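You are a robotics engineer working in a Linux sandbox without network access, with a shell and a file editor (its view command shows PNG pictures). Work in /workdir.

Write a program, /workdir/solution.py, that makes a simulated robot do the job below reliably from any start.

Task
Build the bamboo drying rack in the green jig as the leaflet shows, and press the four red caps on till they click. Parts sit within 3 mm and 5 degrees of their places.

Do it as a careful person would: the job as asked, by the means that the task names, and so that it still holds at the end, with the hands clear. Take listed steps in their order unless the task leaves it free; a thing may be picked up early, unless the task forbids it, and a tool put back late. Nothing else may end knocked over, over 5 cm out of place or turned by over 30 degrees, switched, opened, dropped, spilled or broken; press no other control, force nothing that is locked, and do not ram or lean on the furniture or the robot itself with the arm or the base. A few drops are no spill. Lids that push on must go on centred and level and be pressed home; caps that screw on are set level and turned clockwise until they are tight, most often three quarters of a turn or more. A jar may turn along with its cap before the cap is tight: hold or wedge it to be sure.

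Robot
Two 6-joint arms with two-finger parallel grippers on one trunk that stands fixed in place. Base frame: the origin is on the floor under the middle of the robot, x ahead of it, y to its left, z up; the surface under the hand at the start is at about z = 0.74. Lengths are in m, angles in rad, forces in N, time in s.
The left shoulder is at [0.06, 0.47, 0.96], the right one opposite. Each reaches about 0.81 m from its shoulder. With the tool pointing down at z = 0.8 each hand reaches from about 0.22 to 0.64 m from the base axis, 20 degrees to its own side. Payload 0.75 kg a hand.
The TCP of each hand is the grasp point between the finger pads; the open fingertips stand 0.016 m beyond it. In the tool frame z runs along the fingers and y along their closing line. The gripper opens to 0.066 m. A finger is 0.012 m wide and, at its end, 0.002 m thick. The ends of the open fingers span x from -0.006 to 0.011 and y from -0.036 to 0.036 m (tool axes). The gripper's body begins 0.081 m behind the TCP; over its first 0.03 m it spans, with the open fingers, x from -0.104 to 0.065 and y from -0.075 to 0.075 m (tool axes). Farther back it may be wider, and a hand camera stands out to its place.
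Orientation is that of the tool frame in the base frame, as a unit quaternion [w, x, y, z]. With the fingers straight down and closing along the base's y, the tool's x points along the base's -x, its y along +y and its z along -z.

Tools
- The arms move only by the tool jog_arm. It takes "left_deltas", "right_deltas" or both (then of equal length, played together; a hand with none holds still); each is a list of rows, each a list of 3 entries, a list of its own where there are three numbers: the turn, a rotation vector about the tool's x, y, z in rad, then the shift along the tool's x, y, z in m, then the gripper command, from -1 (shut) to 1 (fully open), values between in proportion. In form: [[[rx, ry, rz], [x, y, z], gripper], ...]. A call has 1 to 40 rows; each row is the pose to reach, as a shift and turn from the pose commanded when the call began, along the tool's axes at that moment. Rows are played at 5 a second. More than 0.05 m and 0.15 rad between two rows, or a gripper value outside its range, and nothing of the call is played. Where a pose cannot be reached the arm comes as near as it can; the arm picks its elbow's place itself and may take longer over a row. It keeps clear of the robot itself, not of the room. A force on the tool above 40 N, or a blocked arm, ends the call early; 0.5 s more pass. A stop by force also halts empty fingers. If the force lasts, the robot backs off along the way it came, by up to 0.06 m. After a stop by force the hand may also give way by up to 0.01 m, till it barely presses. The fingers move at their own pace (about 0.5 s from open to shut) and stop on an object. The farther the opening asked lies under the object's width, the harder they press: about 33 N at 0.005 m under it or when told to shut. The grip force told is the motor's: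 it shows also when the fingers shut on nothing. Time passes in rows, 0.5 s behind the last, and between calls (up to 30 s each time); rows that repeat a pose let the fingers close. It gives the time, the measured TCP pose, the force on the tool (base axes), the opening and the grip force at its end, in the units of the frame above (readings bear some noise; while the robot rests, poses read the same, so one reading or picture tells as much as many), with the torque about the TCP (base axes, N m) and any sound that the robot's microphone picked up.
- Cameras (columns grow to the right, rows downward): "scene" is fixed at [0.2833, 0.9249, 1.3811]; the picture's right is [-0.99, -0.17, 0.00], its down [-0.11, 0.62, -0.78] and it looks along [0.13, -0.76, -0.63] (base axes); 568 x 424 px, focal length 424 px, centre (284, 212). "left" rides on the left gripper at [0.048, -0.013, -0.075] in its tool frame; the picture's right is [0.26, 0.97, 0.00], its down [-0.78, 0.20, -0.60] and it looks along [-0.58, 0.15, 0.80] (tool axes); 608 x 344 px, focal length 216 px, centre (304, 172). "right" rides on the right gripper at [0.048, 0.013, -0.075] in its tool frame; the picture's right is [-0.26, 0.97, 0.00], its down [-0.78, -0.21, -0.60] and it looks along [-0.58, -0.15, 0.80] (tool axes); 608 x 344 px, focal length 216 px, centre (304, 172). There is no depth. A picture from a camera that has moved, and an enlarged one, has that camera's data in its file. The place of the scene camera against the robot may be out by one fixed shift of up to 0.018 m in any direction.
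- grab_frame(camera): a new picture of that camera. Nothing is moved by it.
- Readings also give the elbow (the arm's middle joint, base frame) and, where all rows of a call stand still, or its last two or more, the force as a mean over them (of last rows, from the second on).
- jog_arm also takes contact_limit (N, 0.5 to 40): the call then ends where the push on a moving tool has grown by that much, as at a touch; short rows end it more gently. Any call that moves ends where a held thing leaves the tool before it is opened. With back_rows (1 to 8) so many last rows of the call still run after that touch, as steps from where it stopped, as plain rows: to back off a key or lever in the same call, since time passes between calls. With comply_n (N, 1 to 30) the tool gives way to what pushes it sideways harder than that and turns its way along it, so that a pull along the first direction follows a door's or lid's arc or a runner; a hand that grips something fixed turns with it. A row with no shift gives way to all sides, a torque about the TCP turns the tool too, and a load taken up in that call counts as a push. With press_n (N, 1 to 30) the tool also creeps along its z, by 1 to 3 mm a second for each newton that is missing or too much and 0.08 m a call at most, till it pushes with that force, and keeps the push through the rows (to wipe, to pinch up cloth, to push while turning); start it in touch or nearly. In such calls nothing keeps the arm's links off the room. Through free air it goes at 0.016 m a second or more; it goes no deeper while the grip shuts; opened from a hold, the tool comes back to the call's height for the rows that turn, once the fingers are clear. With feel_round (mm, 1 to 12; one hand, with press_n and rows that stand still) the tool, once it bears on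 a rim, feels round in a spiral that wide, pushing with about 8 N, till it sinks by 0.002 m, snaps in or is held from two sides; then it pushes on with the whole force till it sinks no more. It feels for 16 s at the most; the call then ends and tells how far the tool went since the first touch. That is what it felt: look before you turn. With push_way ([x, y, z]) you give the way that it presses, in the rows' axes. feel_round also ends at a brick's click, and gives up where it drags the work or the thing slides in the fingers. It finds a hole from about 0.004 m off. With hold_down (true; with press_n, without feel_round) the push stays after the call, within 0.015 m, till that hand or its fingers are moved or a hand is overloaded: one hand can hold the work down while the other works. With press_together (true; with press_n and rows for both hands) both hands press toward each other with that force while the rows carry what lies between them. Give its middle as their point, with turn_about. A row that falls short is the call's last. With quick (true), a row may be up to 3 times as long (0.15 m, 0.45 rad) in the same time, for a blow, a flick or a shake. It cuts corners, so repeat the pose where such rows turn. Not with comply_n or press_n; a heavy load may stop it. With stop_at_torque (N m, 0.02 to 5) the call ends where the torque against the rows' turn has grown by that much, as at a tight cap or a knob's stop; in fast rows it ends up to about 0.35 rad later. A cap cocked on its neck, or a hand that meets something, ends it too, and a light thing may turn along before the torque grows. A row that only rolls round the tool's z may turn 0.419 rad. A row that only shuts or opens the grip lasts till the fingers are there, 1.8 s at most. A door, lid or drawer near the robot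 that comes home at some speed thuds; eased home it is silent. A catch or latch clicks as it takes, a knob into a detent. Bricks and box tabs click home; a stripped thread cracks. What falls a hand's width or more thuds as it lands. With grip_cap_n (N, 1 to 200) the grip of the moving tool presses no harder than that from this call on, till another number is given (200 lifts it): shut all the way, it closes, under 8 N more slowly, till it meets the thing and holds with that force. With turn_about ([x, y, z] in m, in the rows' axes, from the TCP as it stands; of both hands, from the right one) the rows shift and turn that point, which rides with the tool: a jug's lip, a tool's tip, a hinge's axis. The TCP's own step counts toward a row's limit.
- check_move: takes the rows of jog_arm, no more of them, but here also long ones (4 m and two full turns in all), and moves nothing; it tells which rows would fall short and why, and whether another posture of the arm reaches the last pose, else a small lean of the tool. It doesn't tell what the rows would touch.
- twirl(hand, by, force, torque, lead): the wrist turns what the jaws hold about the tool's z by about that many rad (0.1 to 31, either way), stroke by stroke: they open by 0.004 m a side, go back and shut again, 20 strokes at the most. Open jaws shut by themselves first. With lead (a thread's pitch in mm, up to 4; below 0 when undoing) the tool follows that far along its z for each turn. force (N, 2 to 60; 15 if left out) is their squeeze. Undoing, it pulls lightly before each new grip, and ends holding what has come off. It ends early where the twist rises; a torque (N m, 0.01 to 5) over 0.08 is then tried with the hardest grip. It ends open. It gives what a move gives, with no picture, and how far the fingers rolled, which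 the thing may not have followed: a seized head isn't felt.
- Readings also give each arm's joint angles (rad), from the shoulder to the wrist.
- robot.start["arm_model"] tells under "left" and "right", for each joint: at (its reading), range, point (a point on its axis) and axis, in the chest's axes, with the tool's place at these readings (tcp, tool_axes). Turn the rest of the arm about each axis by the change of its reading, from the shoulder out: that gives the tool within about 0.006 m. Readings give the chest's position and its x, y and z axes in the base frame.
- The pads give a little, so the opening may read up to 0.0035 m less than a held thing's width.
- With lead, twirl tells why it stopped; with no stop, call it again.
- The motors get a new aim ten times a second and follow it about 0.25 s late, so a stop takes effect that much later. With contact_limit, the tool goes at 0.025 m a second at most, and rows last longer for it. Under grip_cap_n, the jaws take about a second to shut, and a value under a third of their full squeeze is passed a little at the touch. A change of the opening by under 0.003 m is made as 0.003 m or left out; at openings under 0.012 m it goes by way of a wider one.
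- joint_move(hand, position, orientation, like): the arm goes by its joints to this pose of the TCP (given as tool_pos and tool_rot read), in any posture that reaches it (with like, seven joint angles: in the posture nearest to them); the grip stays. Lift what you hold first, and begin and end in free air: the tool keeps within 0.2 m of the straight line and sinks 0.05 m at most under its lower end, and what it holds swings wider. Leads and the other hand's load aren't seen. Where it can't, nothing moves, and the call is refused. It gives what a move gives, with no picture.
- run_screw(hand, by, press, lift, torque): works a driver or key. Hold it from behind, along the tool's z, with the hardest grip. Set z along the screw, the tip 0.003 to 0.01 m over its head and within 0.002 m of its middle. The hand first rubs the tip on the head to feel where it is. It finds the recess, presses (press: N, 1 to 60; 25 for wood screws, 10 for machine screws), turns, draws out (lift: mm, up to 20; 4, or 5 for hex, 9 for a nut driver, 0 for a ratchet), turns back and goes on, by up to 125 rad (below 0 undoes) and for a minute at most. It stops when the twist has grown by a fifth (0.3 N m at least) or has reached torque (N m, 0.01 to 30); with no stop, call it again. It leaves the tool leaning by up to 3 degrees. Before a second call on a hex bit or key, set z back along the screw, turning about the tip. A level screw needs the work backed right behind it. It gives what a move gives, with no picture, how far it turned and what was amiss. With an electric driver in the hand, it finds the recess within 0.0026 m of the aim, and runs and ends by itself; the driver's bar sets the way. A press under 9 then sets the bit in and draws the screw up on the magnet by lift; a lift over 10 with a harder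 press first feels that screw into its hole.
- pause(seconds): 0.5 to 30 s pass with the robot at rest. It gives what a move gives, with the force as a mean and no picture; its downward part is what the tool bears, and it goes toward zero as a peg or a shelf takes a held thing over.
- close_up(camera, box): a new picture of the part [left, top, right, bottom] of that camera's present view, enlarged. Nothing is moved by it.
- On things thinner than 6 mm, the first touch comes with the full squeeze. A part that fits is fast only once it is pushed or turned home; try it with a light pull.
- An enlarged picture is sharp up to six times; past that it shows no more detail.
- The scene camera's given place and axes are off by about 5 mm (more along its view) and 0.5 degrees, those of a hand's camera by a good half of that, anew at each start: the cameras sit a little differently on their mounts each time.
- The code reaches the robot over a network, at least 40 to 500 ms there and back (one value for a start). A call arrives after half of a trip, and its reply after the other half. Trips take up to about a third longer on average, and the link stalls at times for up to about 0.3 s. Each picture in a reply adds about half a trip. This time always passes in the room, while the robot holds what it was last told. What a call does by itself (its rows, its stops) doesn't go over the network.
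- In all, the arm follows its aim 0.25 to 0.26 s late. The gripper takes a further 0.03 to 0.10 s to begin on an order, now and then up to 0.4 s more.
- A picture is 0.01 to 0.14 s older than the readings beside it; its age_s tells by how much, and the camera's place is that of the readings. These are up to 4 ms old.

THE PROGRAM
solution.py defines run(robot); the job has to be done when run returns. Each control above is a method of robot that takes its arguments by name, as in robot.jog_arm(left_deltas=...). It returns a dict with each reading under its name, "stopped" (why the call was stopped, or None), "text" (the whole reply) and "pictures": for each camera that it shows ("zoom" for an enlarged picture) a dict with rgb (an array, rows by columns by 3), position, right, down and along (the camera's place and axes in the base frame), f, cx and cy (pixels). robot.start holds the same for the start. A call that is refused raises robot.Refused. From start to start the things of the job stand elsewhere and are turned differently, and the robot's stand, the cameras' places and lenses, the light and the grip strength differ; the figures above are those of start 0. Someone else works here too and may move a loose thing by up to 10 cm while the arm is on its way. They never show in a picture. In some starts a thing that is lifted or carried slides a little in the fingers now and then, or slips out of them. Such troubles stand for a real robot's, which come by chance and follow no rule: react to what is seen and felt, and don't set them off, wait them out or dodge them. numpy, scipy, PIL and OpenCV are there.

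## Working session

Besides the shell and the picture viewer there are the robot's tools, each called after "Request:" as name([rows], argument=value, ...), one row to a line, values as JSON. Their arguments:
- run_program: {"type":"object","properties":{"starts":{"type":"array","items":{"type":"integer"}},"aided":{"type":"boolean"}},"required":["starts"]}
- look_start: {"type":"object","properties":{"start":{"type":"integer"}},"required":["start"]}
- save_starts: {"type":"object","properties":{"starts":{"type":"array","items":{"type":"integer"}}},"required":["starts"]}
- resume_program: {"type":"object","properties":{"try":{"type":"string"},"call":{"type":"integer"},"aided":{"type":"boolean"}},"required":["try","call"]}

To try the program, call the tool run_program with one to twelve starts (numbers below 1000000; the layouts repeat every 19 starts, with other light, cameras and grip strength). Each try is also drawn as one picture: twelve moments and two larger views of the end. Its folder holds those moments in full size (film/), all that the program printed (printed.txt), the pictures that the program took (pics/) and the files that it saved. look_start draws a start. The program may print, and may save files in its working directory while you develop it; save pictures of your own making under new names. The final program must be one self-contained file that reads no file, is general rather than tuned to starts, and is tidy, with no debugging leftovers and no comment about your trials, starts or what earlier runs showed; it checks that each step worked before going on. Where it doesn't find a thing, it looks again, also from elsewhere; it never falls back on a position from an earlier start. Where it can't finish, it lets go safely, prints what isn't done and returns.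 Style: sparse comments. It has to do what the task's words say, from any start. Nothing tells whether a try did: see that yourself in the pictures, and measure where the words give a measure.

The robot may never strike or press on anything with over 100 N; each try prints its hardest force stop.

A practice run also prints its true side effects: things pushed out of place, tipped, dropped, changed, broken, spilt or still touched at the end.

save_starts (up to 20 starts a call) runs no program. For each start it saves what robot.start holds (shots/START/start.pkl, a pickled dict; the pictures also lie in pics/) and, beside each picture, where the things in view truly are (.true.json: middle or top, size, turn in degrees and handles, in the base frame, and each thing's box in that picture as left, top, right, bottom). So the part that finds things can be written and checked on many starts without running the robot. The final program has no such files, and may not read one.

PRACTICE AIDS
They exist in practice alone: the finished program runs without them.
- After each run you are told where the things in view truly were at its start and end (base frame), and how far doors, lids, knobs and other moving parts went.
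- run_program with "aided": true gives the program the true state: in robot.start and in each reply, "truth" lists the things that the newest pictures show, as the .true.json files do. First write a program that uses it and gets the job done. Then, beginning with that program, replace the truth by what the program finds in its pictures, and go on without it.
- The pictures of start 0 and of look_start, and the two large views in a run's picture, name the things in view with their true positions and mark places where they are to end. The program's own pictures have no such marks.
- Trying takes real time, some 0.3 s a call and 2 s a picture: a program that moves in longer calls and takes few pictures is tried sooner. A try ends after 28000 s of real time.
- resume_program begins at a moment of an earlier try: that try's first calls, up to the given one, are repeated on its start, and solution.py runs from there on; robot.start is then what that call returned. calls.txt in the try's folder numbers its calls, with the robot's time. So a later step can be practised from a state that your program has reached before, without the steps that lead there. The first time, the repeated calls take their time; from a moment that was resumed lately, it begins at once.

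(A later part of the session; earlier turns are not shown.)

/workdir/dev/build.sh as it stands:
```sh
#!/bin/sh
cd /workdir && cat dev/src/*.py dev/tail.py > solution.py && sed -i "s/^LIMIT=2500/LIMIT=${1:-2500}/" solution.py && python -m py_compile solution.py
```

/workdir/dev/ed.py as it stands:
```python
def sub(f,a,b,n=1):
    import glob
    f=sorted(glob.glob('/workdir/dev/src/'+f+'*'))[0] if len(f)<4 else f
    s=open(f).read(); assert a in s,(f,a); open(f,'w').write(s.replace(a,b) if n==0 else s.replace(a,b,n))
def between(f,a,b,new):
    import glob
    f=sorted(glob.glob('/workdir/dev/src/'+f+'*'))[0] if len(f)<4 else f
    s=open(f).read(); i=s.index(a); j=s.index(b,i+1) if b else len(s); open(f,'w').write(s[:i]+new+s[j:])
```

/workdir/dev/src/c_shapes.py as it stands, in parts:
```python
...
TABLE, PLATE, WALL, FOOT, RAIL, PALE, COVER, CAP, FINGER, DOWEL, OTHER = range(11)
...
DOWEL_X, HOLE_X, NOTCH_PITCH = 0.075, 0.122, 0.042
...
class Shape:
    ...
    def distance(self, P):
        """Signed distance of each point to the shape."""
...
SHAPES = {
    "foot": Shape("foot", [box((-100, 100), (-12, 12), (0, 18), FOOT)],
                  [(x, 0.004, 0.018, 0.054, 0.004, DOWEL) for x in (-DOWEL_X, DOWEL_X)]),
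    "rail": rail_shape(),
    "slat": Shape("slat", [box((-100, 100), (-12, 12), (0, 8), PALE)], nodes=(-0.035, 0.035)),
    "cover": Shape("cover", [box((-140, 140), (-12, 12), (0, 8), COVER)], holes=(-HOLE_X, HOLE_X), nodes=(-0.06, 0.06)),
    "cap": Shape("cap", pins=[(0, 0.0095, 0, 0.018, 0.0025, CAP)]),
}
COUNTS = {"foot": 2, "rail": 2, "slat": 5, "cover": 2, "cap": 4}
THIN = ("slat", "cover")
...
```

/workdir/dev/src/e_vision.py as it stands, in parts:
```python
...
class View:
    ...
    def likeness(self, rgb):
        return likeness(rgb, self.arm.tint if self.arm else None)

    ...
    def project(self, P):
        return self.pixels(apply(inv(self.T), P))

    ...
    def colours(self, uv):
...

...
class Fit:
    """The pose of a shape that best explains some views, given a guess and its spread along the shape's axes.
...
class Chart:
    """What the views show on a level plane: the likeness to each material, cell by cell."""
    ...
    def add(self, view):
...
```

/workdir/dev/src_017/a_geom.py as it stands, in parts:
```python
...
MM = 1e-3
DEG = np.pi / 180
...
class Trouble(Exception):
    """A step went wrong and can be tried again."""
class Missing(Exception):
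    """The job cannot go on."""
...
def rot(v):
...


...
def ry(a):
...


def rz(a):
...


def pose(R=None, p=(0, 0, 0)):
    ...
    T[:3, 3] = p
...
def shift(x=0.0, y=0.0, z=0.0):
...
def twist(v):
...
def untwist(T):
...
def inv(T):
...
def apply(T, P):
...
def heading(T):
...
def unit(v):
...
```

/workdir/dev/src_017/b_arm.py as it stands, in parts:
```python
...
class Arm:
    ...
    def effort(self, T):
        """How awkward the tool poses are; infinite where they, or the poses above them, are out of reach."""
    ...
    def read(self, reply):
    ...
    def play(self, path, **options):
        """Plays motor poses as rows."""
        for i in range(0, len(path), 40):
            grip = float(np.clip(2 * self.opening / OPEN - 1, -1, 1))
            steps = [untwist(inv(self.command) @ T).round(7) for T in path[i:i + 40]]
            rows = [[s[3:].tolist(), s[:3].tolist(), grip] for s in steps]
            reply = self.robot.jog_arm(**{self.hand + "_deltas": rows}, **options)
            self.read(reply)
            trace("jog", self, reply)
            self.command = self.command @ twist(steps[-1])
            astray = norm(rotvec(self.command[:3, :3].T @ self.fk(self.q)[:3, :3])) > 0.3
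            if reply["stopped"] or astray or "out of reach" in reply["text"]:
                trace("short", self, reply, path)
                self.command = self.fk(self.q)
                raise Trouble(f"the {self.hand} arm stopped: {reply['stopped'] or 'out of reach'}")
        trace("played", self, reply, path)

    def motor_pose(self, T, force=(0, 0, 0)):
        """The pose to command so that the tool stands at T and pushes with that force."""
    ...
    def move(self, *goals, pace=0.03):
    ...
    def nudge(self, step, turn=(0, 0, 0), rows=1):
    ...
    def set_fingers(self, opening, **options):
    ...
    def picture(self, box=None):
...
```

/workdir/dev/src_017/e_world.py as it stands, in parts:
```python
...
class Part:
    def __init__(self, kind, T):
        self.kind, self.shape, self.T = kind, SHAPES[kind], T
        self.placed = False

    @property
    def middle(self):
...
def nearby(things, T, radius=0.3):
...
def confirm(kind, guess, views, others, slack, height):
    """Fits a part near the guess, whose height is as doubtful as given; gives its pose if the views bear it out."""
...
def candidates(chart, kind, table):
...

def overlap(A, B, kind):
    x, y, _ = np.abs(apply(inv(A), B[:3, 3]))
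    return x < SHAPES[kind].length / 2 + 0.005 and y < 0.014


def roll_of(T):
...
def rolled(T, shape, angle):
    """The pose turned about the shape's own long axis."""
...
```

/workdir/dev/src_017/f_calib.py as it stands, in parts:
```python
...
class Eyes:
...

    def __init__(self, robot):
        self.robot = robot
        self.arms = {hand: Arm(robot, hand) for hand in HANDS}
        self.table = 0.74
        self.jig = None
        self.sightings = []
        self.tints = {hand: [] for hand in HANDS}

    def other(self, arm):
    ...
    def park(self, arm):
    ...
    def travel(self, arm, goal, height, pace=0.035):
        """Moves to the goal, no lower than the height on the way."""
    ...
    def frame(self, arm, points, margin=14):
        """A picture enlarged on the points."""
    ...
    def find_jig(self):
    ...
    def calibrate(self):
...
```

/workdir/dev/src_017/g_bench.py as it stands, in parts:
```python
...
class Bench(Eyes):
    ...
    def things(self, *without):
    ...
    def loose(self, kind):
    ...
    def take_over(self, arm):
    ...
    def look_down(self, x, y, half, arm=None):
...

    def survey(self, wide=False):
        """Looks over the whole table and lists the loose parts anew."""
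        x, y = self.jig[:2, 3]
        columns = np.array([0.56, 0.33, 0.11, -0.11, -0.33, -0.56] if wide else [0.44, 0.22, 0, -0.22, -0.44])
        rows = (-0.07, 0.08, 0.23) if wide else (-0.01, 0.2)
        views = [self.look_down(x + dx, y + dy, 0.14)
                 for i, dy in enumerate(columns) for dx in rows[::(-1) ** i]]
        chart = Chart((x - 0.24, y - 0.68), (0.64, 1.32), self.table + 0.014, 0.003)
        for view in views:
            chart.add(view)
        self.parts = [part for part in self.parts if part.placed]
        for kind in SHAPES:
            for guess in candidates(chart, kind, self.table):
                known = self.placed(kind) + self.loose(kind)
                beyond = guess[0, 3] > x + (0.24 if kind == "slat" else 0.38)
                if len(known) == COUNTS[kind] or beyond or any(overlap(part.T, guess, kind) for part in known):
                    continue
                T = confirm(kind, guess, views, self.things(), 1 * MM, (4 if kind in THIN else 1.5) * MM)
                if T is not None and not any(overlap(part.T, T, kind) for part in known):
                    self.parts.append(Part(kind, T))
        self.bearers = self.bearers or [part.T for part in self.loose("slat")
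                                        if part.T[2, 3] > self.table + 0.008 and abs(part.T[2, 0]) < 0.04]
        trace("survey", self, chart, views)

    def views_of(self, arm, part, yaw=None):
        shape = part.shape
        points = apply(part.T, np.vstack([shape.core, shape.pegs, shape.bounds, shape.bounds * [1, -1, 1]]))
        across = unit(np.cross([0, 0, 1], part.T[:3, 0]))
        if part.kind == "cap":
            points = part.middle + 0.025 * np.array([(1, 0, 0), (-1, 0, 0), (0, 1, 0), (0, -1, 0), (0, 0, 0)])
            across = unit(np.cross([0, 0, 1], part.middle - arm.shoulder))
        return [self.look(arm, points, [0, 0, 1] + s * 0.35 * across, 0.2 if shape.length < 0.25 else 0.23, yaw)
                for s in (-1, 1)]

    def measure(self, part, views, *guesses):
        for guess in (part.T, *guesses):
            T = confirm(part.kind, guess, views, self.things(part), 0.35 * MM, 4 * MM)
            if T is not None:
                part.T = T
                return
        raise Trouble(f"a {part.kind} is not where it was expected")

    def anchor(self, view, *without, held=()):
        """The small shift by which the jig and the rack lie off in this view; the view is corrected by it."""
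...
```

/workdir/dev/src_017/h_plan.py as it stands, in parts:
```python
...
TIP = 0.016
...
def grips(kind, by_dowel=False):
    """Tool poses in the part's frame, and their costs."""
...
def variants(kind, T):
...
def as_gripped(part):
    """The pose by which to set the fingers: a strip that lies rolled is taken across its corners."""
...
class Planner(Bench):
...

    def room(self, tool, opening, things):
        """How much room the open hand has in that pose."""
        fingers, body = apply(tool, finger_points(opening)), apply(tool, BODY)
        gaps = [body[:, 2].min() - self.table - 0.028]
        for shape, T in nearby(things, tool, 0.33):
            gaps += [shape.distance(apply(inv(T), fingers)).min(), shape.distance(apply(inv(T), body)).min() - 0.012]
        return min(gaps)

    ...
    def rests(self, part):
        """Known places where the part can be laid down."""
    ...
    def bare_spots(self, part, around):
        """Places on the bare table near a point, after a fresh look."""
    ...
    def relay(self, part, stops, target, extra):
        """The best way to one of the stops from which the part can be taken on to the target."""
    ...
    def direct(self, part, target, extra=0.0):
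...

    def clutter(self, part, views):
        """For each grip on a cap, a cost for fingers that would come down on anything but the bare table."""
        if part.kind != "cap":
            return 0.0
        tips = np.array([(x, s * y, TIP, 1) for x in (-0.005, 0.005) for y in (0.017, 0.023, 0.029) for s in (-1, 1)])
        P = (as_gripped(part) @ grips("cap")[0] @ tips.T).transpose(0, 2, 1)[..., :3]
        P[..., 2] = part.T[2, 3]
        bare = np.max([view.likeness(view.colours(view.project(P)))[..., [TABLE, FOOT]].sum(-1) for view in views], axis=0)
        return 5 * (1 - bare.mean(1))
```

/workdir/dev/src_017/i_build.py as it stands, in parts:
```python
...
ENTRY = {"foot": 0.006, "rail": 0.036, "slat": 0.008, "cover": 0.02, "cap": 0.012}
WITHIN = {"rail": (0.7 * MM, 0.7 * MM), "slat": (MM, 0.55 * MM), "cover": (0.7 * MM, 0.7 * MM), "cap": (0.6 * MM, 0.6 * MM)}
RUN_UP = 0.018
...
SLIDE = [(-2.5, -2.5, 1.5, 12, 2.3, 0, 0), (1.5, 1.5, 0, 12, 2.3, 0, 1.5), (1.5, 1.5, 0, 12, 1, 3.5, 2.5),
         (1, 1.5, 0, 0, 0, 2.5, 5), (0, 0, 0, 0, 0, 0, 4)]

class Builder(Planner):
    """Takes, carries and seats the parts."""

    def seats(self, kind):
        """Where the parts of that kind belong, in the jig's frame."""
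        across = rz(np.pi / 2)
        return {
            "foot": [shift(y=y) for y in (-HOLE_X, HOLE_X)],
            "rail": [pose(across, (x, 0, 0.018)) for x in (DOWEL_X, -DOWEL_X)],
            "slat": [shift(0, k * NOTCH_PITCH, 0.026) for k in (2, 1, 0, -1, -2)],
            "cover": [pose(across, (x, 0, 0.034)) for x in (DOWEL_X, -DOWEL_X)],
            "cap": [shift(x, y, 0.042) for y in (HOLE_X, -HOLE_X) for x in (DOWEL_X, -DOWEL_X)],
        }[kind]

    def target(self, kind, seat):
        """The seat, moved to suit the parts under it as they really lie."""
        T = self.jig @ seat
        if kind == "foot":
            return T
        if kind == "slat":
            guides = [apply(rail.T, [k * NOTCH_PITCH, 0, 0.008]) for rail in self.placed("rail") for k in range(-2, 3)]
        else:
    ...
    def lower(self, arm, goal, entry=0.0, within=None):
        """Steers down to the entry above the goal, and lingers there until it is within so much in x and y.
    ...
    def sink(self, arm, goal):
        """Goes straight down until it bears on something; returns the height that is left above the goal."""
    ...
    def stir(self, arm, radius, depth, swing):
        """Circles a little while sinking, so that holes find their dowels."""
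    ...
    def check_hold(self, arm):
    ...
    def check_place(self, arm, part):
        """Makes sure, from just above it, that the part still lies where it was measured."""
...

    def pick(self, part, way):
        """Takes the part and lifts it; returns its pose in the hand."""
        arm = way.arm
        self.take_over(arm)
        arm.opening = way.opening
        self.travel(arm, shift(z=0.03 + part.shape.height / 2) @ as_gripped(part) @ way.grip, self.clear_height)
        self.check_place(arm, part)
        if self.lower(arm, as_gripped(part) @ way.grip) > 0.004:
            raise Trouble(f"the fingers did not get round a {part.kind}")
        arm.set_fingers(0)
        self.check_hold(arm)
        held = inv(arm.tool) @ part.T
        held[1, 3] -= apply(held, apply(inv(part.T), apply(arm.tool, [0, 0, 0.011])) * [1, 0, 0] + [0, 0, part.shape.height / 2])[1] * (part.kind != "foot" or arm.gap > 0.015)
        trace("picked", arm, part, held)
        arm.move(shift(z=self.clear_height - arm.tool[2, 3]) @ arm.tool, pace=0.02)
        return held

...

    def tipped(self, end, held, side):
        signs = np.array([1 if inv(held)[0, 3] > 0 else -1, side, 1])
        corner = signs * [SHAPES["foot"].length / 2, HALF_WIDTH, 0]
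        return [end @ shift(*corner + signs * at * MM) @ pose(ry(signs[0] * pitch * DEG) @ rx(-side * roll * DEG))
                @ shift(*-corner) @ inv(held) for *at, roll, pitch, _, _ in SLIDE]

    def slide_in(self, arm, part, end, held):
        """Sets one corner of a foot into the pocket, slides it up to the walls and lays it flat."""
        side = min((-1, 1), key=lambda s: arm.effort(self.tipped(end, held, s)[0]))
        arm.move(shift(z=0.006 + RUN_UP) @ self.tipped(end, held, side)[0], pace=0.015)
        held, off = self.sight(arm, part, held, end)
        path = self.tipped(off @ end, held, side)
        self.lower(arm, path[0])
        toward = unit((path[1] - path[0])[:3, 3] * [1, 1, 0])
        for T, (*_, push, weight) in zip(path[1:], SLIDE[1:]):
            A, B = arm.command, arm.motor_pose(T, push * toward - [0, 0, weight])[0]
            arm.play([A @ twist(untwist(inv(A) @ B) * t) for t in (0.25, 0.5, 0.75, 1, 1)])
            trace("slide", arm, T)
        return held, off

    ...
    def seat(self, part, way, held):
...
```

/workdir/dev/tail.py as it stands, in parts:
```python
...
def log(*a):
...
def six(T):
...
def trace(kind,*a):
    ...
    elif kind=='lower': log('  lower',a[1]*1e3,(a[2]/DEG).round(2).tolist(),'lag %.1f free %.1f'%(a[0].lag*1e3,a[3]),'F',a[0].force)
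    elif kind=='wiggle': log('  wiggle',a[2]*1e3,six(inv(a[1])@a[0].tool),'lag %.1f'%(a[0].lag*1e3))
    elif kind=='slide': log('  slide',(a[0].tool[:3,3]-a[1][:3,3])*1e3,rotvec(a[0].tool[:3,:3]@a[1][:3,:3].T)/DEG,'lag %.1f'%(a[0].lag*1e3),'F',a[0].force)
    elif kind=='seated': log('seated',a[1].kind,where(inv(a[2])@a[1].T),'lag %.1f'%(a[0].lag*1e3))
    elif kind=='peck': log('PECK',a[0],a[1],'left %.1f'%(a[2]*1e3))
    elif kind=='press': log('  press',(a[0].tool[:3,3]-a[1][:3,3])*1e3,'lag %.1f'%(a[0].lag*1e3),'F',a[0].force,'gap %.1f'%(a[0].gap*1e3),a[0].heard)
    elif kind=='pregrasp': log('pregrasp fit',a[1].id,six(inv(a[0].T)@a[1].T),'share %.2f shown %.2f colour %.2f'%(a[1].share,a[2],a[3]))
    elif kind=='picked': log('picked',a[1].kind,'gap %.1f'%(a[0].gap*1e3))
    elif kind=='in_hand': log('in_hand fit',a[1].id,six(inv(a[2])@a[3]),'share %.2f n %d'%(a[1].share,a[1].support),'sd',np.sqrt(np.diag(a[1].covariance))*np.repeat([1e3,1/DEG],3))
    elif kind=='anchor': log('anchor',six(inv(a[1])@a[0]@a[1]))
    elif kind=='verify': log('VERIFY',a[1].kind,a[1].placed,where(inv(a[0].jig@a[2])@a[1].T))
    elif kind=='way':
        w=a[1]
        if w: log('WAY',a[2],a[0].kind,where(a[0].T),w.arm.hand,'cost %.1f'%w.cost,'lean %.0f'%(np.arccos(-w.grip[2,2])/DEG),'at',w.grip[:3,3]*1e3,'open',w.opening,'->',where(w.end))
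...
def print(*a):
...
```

View /workdir/pics/a.png

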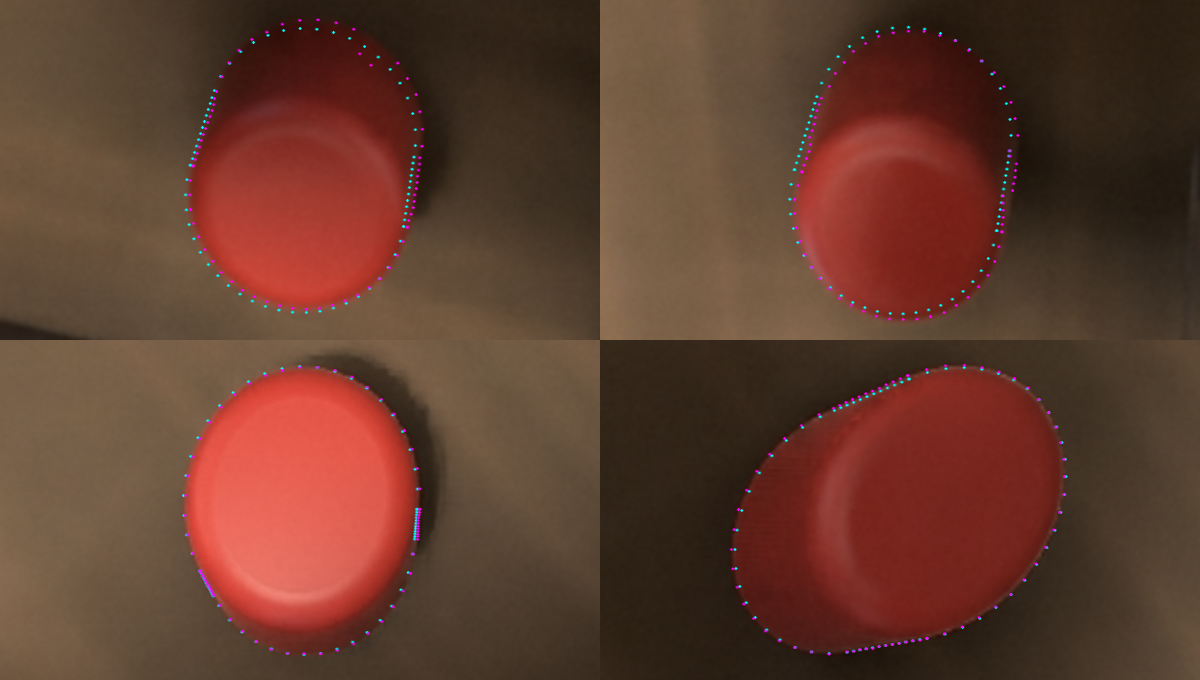

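```bash
cd /workdir && cat > /tmp/e.py <<'E'
exec(open('dev/ed.py').read())
sub('c_','0.018, 0.0025, CAP','0.018, 0.002, CAP')
sub('e_w','''        self.placed = False
''','''        self.seat = None

    @property
    def placed(self):
        return self.seat is not None
''')
sub('e_w','''def overlap(A, B, kind):''','''def settled(shape, T, things):
    """The pose in which the shape comes to rest if it is let down on the things, no lower than T."""
    flat, x = pose(rz(heading(T)), T[:3, 3]), np.linspace(-0.5, 0.5, 41) * shape.length
    z = np.arange(0.001, 0.08, 0.002)
    P = apply(flat, np.stack(np.meshgrid(x, [-0.008, 0, 0.008], z, indexing="ij"), -1).reshape(-1, 3))
    solid = np.any([other.distance(apply(inv(S), P)) < 0 for other, S in things], axis=0)
    ground = (solid.reshape(len(x), 3, -1) * (z + 0.001)).max((1, 2))
    slopes = np.linspace(-0.4, 0.4, 81) * (shape.length > 0.1)
    heights = (ground - slopes[:, None] * x).max(1)
    i = (heights + 0.005 * np.abs(slopes)).argmin()
    return flat @ pose(ry(-np.arctan(slopes[i])), (0, 0, heights[i]))


def overlap(A, B, kind):''')
between('g_','    def survey(self','    def views_of','''    def survey(self, wide=False, expected=()):
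        """Looks over the whole table and lists the loose parts anew."""
        x, y = self.jig[:2, 3]
        columns = np.array([0.56, 0.33, 0.11, -0.11, -0.33, -0.56] if wide else [0.44, 0.22, 0, -0.22, -0.44])
        rows = (-0.07, 0.08, 0.23) if wide else (-0.01, 0.2)
        views = [self.look_down(x + dx, y + dy, 0.14)
                 for i, dy in enumerate(columns) for dx in rows[::(-1) ** i]]
        chart = Chart((x - 0.24, y - 0.68), (0.64, 1.32), self.table + 0.014, 0.003)
        for view in views:
            chart.add(view)
        self.parts = [part for part in self.parts if part.placed]
        for kind in SHAPES:
            guesses = [T for name, T in expected if name == kind]
            for guess in guesses + [settled(SHAPES[kind], T, self.things()) for T in candidates(chart, kind, self.table)]:
                known = self.placed(kind) + self.loose(kind)
                beyond = guess[0, 3] > x + (0.24 if kind == "slat" else 0.38)
                if len(known) == COUNTS[kind] or beyond or any(overlap(part.T, guess, kind) for part in known):
                    continue
                T = confirm(kind, guess, views, self.things(), 1 * MM, (4 if kind in THIN else 1.5) * MM)
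                if T is not None and not any(overlap(part.T, T, kind) for part in known):
                    self.parts.append(Part(kind, T))
        self.bearers = self.bearers or [part.T for part in self.loose("slat")
                                        if part.T[2, 3] > self.table + 0.008 and abs(part.T[2, 0]) < 0.04]
        trace("survey", self, chart, views)

''')
sub('g_','''            T = confirm(part.kind, guess, views, self.things(part), 0.35 * MM, 4 * MM)''','''            T = confirm(part.kind, guess, views, self.things(part), 0.35 * MM, (1.5 if part.kind == "cap" else 4) * MM)''')
between('h_','    def clutter(self',None,'''    def grip_costs(self, part, views):
        """Extra costs for grips like those that failed, and for fingers that would come down on clutter beside a cap."""
        tools = as_gripped(part) @ grips(part.kind)[0]
        costs = sum(4 * np.exp(-(norm(tools[:, :3, 3] - T[:3, 3], axis=1) / 0.018) ** 2
                               - 6 * (1 - (tools[:, :3, 1] @ T[:3, 1]) ** 2)) for T in self.failed_grips)
        if part.kind != "cap":
            return costs
        tips = np.array([(x, s * y, TIP, 1) for x in (-0.005, 0.005) for y in (0.017, 0.023, 0.029) for s in (-1, 1)])
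        P = (tools @ tips.T).transpose(0, 2, 1)[..., :3]
        P[..., 2] = part.T[2, 3]
        bare = np.max([view.likeness(view.colours(view.project(P)))[..., [TABLE, FOOT]].sum(-1) for view in views], axis=0)
        return costs + 5 * (1 - bare.mean(1))
''')
sub('h_','''    def room(self''','''    def __init__(self, robot):
        super().__init__(robot)
        self.failed_grips = []

    def room(self''')

sub('i_','''class Builder(Planner):
    """Takes, carries and seats the parts."""

    def seats(self, kind):
        """Where the parts of that kind belong, in the jig's frame."""
        across = rz(np.pi / 2)
        return {
            "foot": [shift(y=y) for y in (-HOLE_X, HOLE_X)],
            "rail": [pose(across, (x, 0, 0.018)) for x in (DOWEL_X, -DOWEL_X)],
            "slat": [shift(0, k * NOTCH_PITCH, 0.026) for k in (2, 1, 0, -1, -2)],
            "cover": [pose(across, (x, 0, 0.034)) for x in (DOWEL_X, -DOWEL_X)],
            "cap": [shift(x, y, 0.042) for y in (HOLE_X, -HOLE_X) for x in (DOWEL_X, -DOWEL_X)],
        }[kind]
''','''# Where the parts belong in the jig's frame, in the leaflet's order.
SEATS = ([("foot", shift(y=y)) for y in (-HOLE_X, HOLE_X)]
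         + [("rail", pose(rz(np.pi / 2), (x, 0, 0.018))) for x in (DOWEL_X, -DOWEL_X)]
         + [("slat", shift(0, k * NOTCH_PITCH, 0.026)) for k in (2, 1, 0, -1, -2)]
         + [("cover", pose(rz(np.pi / 2), (x, 0, 0.034))) for x in (DOWEL_X, -DOWEL_X)]
         + [("cap", shift(x, y, 0.042)) for y in (HOLE_X, -HOLE_X) for x in (DOWEL_X, -DOWEL_X)])
# How a part may lie off between the pads: held firmly, after a slide, and held by a dowel or by its corners.
FIRM = np.array([1.2 * MM, 0.5 * MM, 1 * MM, 1.2 * DEG, 0.7 * DEG, 0.4 * DEG])
SLID = np.array([10 * MM, 0.6 * MM, 4 * MM, 2 * DEG, 6 * DEG, 0.5 * DEG])
ASKEW = np.array([5 * MM, 5 * MM, 4 * MM, 12 * DEG, 6 * DEG, 4 * DEG])
SEARCH = np.array([(0, 0), (0, 0), (0, 0.8), (0, -0.8), (0.8, 1.5), (-0.8, -1.5)]) * MM


def clicked(arm):
    return "snap" in arm.heard or "click" in arm.heard


def pinched(part, held, gap):
    """The pose in the hand, centred between the pads and squared up to them."""
    x, _, z = apply(inv(held), [0, 0, 0.011])
    if part.kind == "cap" or part.kind == "foot" and gap < 0.015:
        pinch, closing = [round(x / DOWEL_X) * DOWEL_X, 0, z], held[1, :3] * [1, 1, 0]
    else:
        pinch, closing = [x, 0, part.shape.height / 2], held[1, :3] * [0, 1, abs(held[1, 2]) > 0.15]
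    R = rot(np.cross(held[:3, :3] @ unit(closing), [0, 1, 0])) @ held[:3, :3]
    return pose(R, apply(held, pinch) * [1, 0, 1] - R @ pinch)


class Builder(Planner):
    """Takes, carries and seats the parts."""

    def __init__(self, robot):
        super().__init__(robot)
        self.held = None
        self.origin = None
''')
between('i_','    def pick(self','    def tipped(self','''    def rise(self, arm):
        arm.move(shift(z=self.clear_height - arm.tool[2, 3]) @ arm.tool, pace=0.02)

    def pick(self, part, way):
        arm, goal = way.arm, as_gripped(part) @ way.grip
        self.take_over(arm)
        arm.opening = way.opening
        self.travel(arm, shift(z=0.03 + part.shape.height / 2) @ goal, self.clear_height)
        self.check_place(arm, part)
        self.failed_grips.append(goal)
        if self.lower(arm, goal) > 0.004:
            raise Trouble(f"the fingers did not get round a {part.kind}")
        arm.set_fingers(0)
        self.check_hold(arm)
        self.held, self.origin = pinched(part, inv(arm.tool) @ part.T, arm.gap), arm.tool
        trace("picked", arm, part, self.held)
        self.rise(arm)
        self.failed_grips.pop()

    def in_hand(self, arm, part, view):
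        """Measures how the part lies between the fingers."""
        self.check_hold(arm)
        tool = view.tool()
        turn = pose(rz(np.arctan2(-self.held[1, 0], self.held[1, 1]) * (part.kind == "cap")))
        guess, others = tool @ self.held @ turn, nearby(self.things(part), tool)
        askew = part.kind != "cap" and (arm.gap < 0.015 or abs(self.held[1, 2]) > 0.15)
        fit = Fit(part.shape, guess, [view], FIRM, others, (4, 2, 1))
        slid = Fit(part.shape, guess, [view], ASKEW if askew else SLID, others, (12, 8, 4, 2, 1))
        trace("in_hand", part, fit, slid, guess)
        if slid.share > fit.share + 0.04 and slid.support > fit.support + 4:
            fit = slid
            self.held = pinched(part, inv(tool) @ fit.T @ inv(turn), arm.gap)
        if fit.share < 0.35:
            raise Trouble(f"a {part.kind} has shifted in the hand")
        return inv(tool) @ fit.T @ inv(turn)

    def let_go(self, arm, opening=0.04):
        if arm.lag > 0.004:
            arm.nudge([0, 0, arm.lag - 0.003], rows=4)
        arm.set_fingers(opening)
        self.rise(arm)

    def lay_down(self, part, way):
        arm = way.arm
        self.travel(arm, shift(z=0.07) @ way.end @ way.grip, self.clear_height)
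        held = self.in_hand(arm, part, arm.picture())
        flat = rolled(held, part.shape, -roll_of(way.end @ way.grip @ held)) if part.kind in THIN else held
        goal = way.end @ inv(flat)
        arm.move(shift(z=0.03) @ goal, pace=0.02)
        self.lower(arm, goal, 0.003)
        self.sink(arm, shift(z=-0.011) @ goal)
        part.T = arm.tool @ flat
        part.T[2, 3] = part.T[2, 3] if part.kind in THIN else way.end[2, 3]
        self.let_go(arm, way.opening)

    def sight(self, arm, part):
        """One picture tells how the part lies in the hand and by how much its seat lies off."""
        view = arm.picture()
        held = self.in_hand(arm, part, view)
        off = self.anchor(view, part, held=[(part.shape, view.tool() @ held)])
        trace("anchor", off, self.jig)
        return held, off

''')
between('i_','    def slide_in(self',None,'''    def bear(self, arm, T, force):
        """Brings the tool toward T, pushing with that force."""
        A, B = arm.command, arm.motor_pose(T, force)[0]
        arm.play([A @ twist(untwist(inv(A) @ B) * t) for t in (0.25, 0.5, 0.75, 1, 1)])

    def slide_in(self, arm, part, end, held):
        """Sets one corner of a foot into the pocket, slides it up to the walls and lays it flat."""
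        side = min((-1, 1), key=lambda s: arm.effort(self.tipped(end, held, s)[0]))
        arm.move(shift(z=0.006 + RUN_UP) @ self.tipped(end, held, side)[0], pace=0.015)
        held, off = self.sight(arm, part)
        path = self.tipped(off @ end, held, side)
        self.lower(arm, path[0])
        self.origin = None
        toward = unit((path[1] - path[0])[:3, 3] * [1, 1, 0])
        for T, (*_, push, weight) in zip(path[1:], SLIDE[1:]):
            self.bear(arm, T, push * toward - [0, 0, weight])
            trace("slide", arm, T)
        return inv(off) @ arm.tool @ held

    def press(self, arm, goal):
        """Pushes straight down, harder and harder, till the cap clicks."""
        for push in (9, 13, 17, 22, 27, 32, 0):
            push *= not clicked(arm)
            self.bear(arm, shift(z=arm.tool[2, 3] - goal[2, 3]) @ goal, [0, 0, -push])
            trace("press", arm, goal)
            if not push:
                return clicked(arm)

    def insert(self, arm, part, end, held):
        """Lowers the part into its seat; where it lands on the rim, lifts it and tries again."""
        kind, entry, origin = part.kind, ENTRY[part.kind], self.origin
        arm.heard = ""
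        for attempt, aside in enumerate(SEARCH * ([0, 1] if kind == "slat" else 2)):
            arm.move(shift(z=entry + RUN_UP) @ end @ inv(held), pace=0.01)
            self.origin = origin
            held, off = self.sight(arm, part)
            goal = shift(*aside) @ off @ end @ inv(held)
            self.lower(arm, goal, entry + 0.5 * MM, WITHIN[kind])
            self.origin = None
            if kind == "cap":
                self.stir(arm, 1.5 * MM, 0.007, 0)
            elif kind != "slat":
                self.stir(arm, (1.5 + 0.3 * attempt) * MM, 0.012, 5)
                before, held = held, self.in_hand(arm, part, arm.picture())
                trace("peck", kind, "stirred", arm.tool[2, 3] - goal[2, 3])
                if abs((inv(before) @ held)[2, 0]) > 1.5 * DEG:
                    continue
            left = self.sink(arm, goal)
            trace("peck", kind, attempt, left)
            if left < entry - 4 * MM and self.press(arm, goal) if kind == "cap" else left < 2.5 * MM:
                return inv(off) @ arm.tool @ held
        self.origin = origin
        raise Trouble(f"a {kind} did not go in")

    def fit_in(self, part, way):
        arm = way.arm
        self.travel(arm, shift(z=ENTRY[part.kind] + 0.05) @ way.end @ inv(self.held), self.clear_height)
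        held = self.in_hand(arm, part, arm.picture())
        part.T = (self.slide_in if part.kind == "foot" else self.insert)(arm, part, way.end, held)
        trace("seated", arm, part, way.end)
        self.let_go(arm)

    def press_home(self, arm, part):
        """Presses with the shut fingertips on a cap that stands on its dowel."""
        tools = part.T @ shift(z=0.013) @ grips("cap")[0]
        goal = tools[(grips("cap")[1] + arm.effort(tools)).argmin()]
        self.take_over(arm)
        arm.opening, arm.heard = 0, ""
        self.travel(arm, shift(z=0.025) @ goal, self.clear_height)
        self.lower(arm, goal)
        self.press(arm, goal)
        self.rise(arm)

    def sits(self, part, seat):
        T = inv(self.jig @ seat) @ part.T
        x, y, z = np.abs(T[:3, 3])
        if part.kind == "cap":
            return max(x, y, z) < 3 * MM
        half = part.shape.length / 2
        return (x < (2 if part.kind == "slat" else 3) * MM and y + half * abs(T[1, 0]) < 3.5 * MM and z < 3.2 * MM
                and half * abs(T[2, 0]) < 1.9 * MM and abs(roll_of(T)) < 7 * DEG)

    def verify(self, arm, part, seat):
        """Measures a part that lies at the seat; it counts as placed if it sits there."""
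        left_at = part.T
        part.T = min(variants(part.kind, self.jig @ seat), key=lambda T: norm(T - left_at))
        views = self.views_of(arm, part)
        for view in views:
            self.anchor(view, part)
        self.measure(part, views, left_at)
        part.seat = seat if self.sits(part, seat) else None
        trace("verify", self, part, seat)
        if part.placed and part.kind in ("rail", "slat"):
            for under in self.placed("foot") + self.placed("rail"):
                spread = np.array([0.7 * MM, 0.7 * MM, 0.2 * MM, 0.002, 0.001, 0.004])
                under.T = Fit(under.shape, under.T, views, spread, nearby(self.things(under), under.T), (2, 1)).T

    def nearest_arm(self, point):
        return min(self.arms.values(), key=lambda arm: norm(arm.shoulder - point))

    def choose(self, kind, target):
        for wide in (None, False, True):
            if wide is not None:
                self.survey(wide, [(kind, target)])
            if self.loose(kind):
                parts = [part for part in self.loose(kind) if overlap(target, part.T, kind)] or self.loose(kind)
                ways = [(self.direct(part, target), part) for part in parts]
                return min(ways, key=lambda w: w[0].cost if w[0] else 100 + norm(w[1].middle - target[:3, 3]))
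        raise Missing(f"no {kind} was found")

    def step(self, kind, seat):
        """Brings one part a step nearer to the seat."""
        target = self.target(kind, seat)
        way, part = self.choose(kind, target)
        arm = way.arm if way else self.nearest_arm(part.middle)
        if norm(part.T[:3, 3] - target[:3, 3]) < (0.008 if kind == "cap" else 0.005):
            if kind == "cap":
                self.press_home(arm, part)
            self.verify(arm, part, seat)
            if part.placed:
                return
        views = self.views_of(arm, part, heading(part.T @ way.grip) + np.pi if way else None)
        self.measure(part, views)
        extra = self.grip_costs(part, views)
        way = self.direct(part, target, extra)
        trace("way", part, way, "direct")
        if way:
            self.pick(part, way)
            self.fit_in(part, way)
            self.verify(way.arm, part, seat)
            return
        way = self.relay(part, self.rests(part), target, extra)
        for around in (np.array([self.jig[0, 3], 0]), part.middle[:2]):
            way = way or self.relay(part, self.bare_spots(part, around), target, extra)
        trace("way", part, way, "relay")
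        if way is None:
            raise Trouble(f"a {kind} is out of reach")
        self.pick(part, way)
        self.lay_down(part, way)

    def free_hands(self):
        """Puts back what is still held, unless it has entered its seat; opens both hands and raises them."""
        for arm in self.arms.values():
            for attempt in range(4):
                try:
                    if arm.opening == 0 and arm.gap > 0.003 and self.origin is not None and attempt < 2:
                        self.travel(arm, shift(z=0.04) @ self.origin, self.clear_height)
                        self.lower(arm, self.origin)
                    if arm.opening == 0:
                        arm.set_fingers(0.04)
                    if arm.tool[2, 3] < self.clear_height - 0.02:
                        arm.nudge([0, 0, self.clear_height - arm.command[2, 3]], rows=8)
                    break
                except Trouble as trouble:
                    print(f"Trouble: {trouble}.")

    def open_seats(self):
        return [(kind, seat) for kind, seat in SEATS if not any(part.seat is seat for part in self.parts)]

    def install(self, kind, seat):
        lost = False
        for _ in range(12):
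            try:
                if lost:
                    self.free_hands()
                    self.survey(expected=[(kind, self.target(kind, seat))])
                self.step(kind, seat)
                lost = False
            except Trouble as trouble:
                print(f"Trouble: {trouble}.")
                lost = True
            if any(part.seat is seat for part in self.parts):
                return
        raise Missing(f"a {kind} could not be seated")


def run(robot):
    builder = Builder(robot)
    try:
        builder.find_jig()
        builder.calibrate()
        builder.survey()
        while builder.open_seats():
            builder.install(*builder.open_seats()[0])
    except (Trouble, Missing, robot.Refused) as trouble:
        print(f"Stopped: {trouble}. Not done: {', '.join(kind for kind, _ in builder.open_seats())}.")
        builder.free_hands()
    for arm in builder.arms.values():
        builder.park(arm)
''')
sub('b_','''raise Trouble(f"the {self.hand} arm stopped: {reply['stopped'] or 'out of reach'}")''','''raise Trouble(f"the {self.hand} arm stopped" if reply["stopped"] else "a pose is out of reach")''')
sub('dev/tail.py',"""    elif kind=='in_hand': log('in_hand fit',a[1].id,six(inv(a[2])@a[3]),'share %.2f n %d'%(a[1].share,a[1].support),'sd',np.sqrt(np.diag(a[1].covariance))*np.repeat([1e3,1/DEG],3))""",
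"""    elif kind=='in_hand':
        for nm,f in (('in_hand',a[1]),('  slid' if not(a[2].share>a[1].share+0.04 and a[2].support>a[1].support+4) else 'SLID',a[2])): log(nm,'fit',f.id,six(inv(a[3])@f.T),'share %.2f n %d'%(f.share,f.support))""")
E
python /tmp/e.py && dev/build.sh
```

```text
(no output)
```

Request:
run_program(starts=[1,11])

```text
start 1: the program ran to its end; ended at 2237 s after 1574 calls; force stops 0; side effects: none; picture: runs/018_start1/film.png
truly, at the start (base frame, m): dowelled foot middle [0.644, 0.194, 0.767], turned -27.0 degrees; notched rail middle [0.428, 0.322, 0.748], turned -1.0 degrees; green cover strip middle [0.435, 0.437, 0.756], turned 0.0 degrees; dowelled foot middle [0.591, -0.06, 0.767], turned -33.0 degrees; notched rail middle [0.498, 0.378, 0.748], turned 3.0 degrees; green cover strip middle [0.537, 0.509, 0.755], turned -8.0 degrees; bamboo slat middle [0.392, -0.093, 0.756], turned 4.0 degrees; bamboo slat middle [0.405, -0.143, 0.756], turned 1.0 degrees; bamboo slat middle [0.366, -0.195, 0.756], turned -2.0 degrees; bamboo slat middle [0.401, -0.249, 0.756], turned 7.0 degrees; bamboo slat middle [0.405, -0.308, 0.756], turned -1.0 degrees; dowel cap middle [0.527, -0.181, 0.749], turned 7.0 degrees; dowel cap middle [0.583, -0.253, 0.749], turned -42.0 degrees; dowel cap middle [0.55, -0.296, 0.749], turned -140.0 degrees; dowel cap middle [0.643, -0.18, 0.749], turned -42.0 degrees; red cracker pack middle [0.36, -0.425, 0.75], turned -2.0 degrees
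truly, at the end (base frame, m): dowelled foot middle [0.411, 0.237, 0.779], turned -90.0 degrees; notched rail middle [0.335, 0.116, 0.778], turned -90.0 degrees; green cover strip middle [0.486, 0.116, 0.79], turned -90.0 degrees; dowelled foot middle [0.41, -0.006, 0.779], turned -90.0 degrees; notched rail middle [0.485, 0.116, 0.778], turned -90.0 degrees; green cover strip middle [0.335, 0.116, 0.79], turned -90.0 degrees; bamboo slat middle [0.411, 0.2, 0.782], turned 0.0 degrees; bamboo slat middle [0.409, 0.158, 0.782], turned 0.0 degrees; bamboo slat middle [0.409, 0.116, 0.782], turned 0.0 degrees; bamboo slat middle [0.407, 0.074, 0.782], turned 0.0 degrees; bamboo slat middle [0.411, 0.032, 0.782], turned 0.0 degrees; dowel cap middle [0.486, 0.237, 0.803], turned 112.0 degrees; dowel cap middle [0.335, -0.006, 0.803], turned -11.0 degrees; dowel cap middle [0.485, -0.007, 0.803], turned -80.0 degrees; dowel cap middle [0.336, 0.237, 0.803], turned 3.0 degrees; yellow cracker pack middle [0.36, -0.515, 0.75], turned 2.0 degrees
1384 Trouble: a slat did not go in.
1830 Trouble: a cap has been moved.
1893 Trouble: a pose is out of reach.
cpu 92

start 11: the program ran to its end; ended at 2031 s after 1272 calls; force stops 0; side effects: none; picture: runs/018_start11/film.png
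truly, at the start (base frame, m): dowelled foot middle [0.633, 0.24, 0.767], turned -175.0 degrees; notched rail middle [0.41, 0.32, 0.748], turned -3.0 degrees; green cover strip middle [0.435, 0.437, 0.756], turned 0.0 degrees; dowelled foot middle [0.563, 0.126, 0.767], turned 180.0 degrees; notched rail middle [0.41, 0.38, 0.748], turned -5.0 degrees; green cover strip middle [0.436, 0.491, 0.756], turned 4.0 degrees; bamboo slat middle [0.405, -0.092, 0.756], turned 0.0 degrees; bamboo slat middle [0.386, -0.149, 0.756], turned 5.0 degrees; bamboo slat middle [0.405, -0.2, 0.756], turned 0.0 degrees; bamboo slat middle [0.402, -0.266, 0.756], turned 0.0 degrees; bamboo slat middle [0.38, -0.312, 0.756], turned 2.0 degrees; dowel cap middle [0.628, -0.124, 0.749], turned -136.0 degrees; dowel cap middle [0.47, -0.05, 0.749], turned -128.0 degrees; dowel cap middle [0.583, -0.199, 0.749], turned -103.0 degrees; dowel cap middle [0.597, -0.263, 0.749], turned 68.0 degrees; red cracker pack middle [0.36, -0.425, 0.75], turned -2.0 degrees
truly, at the end (base frame, m): dowelled foot middle [0.411, 0.237, 0.779], turned -90.0 degrees; notched rail middle [0.336, 0.115, 0.778], turned -90.0 degrees; green cover strip middle [0.336, 0.115, 0.79], turned -90.0 degrees; dowelled foot middle [0.411, -0.007, 0.779], turned -90.0 degrees; notched rail middle [0.485, 0.115, 0.778], turned -90.0 degrees; green cover strip middle [0.485, 0.115, 0.79], turned -90.0 degrees; bamboo slat middle [0.409, 0.199, 0.782], turned 0.0 degrees; bamboo slat middle [0.408, 0.157, 0.782], turned 0.0 degrees; bamboo slat middle [0.409, 0.115, 0.782], turned 0.0 degrees; bamboo slat middle [0.407, 0.073, 0.782], turned 0.0 degrees; bamboo slat middle [0.408, 0.031, 0.782], turned 0.0 degrees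; dowel cap middle [0.336, 0.237, 0.803], turned -137.0 degrees; dowel cap middle [0.486, 0.237, 0.803], turned -128.0 degrees; dowel cap middle [0.486, -0.007, 0.803], turned -44.0 degrees; dowel cap middle [0.336, -0.006, 0.803], turned 128.0 degrees; yellow cracker pack middle [0.36, -0.515, 0.75], turned 2.0 degrees
299 Trouble: the left arm stopped.
1321 Trouble: the left arm stopped.
1506 Trouble: a cover did not go in.
cpu 79
```

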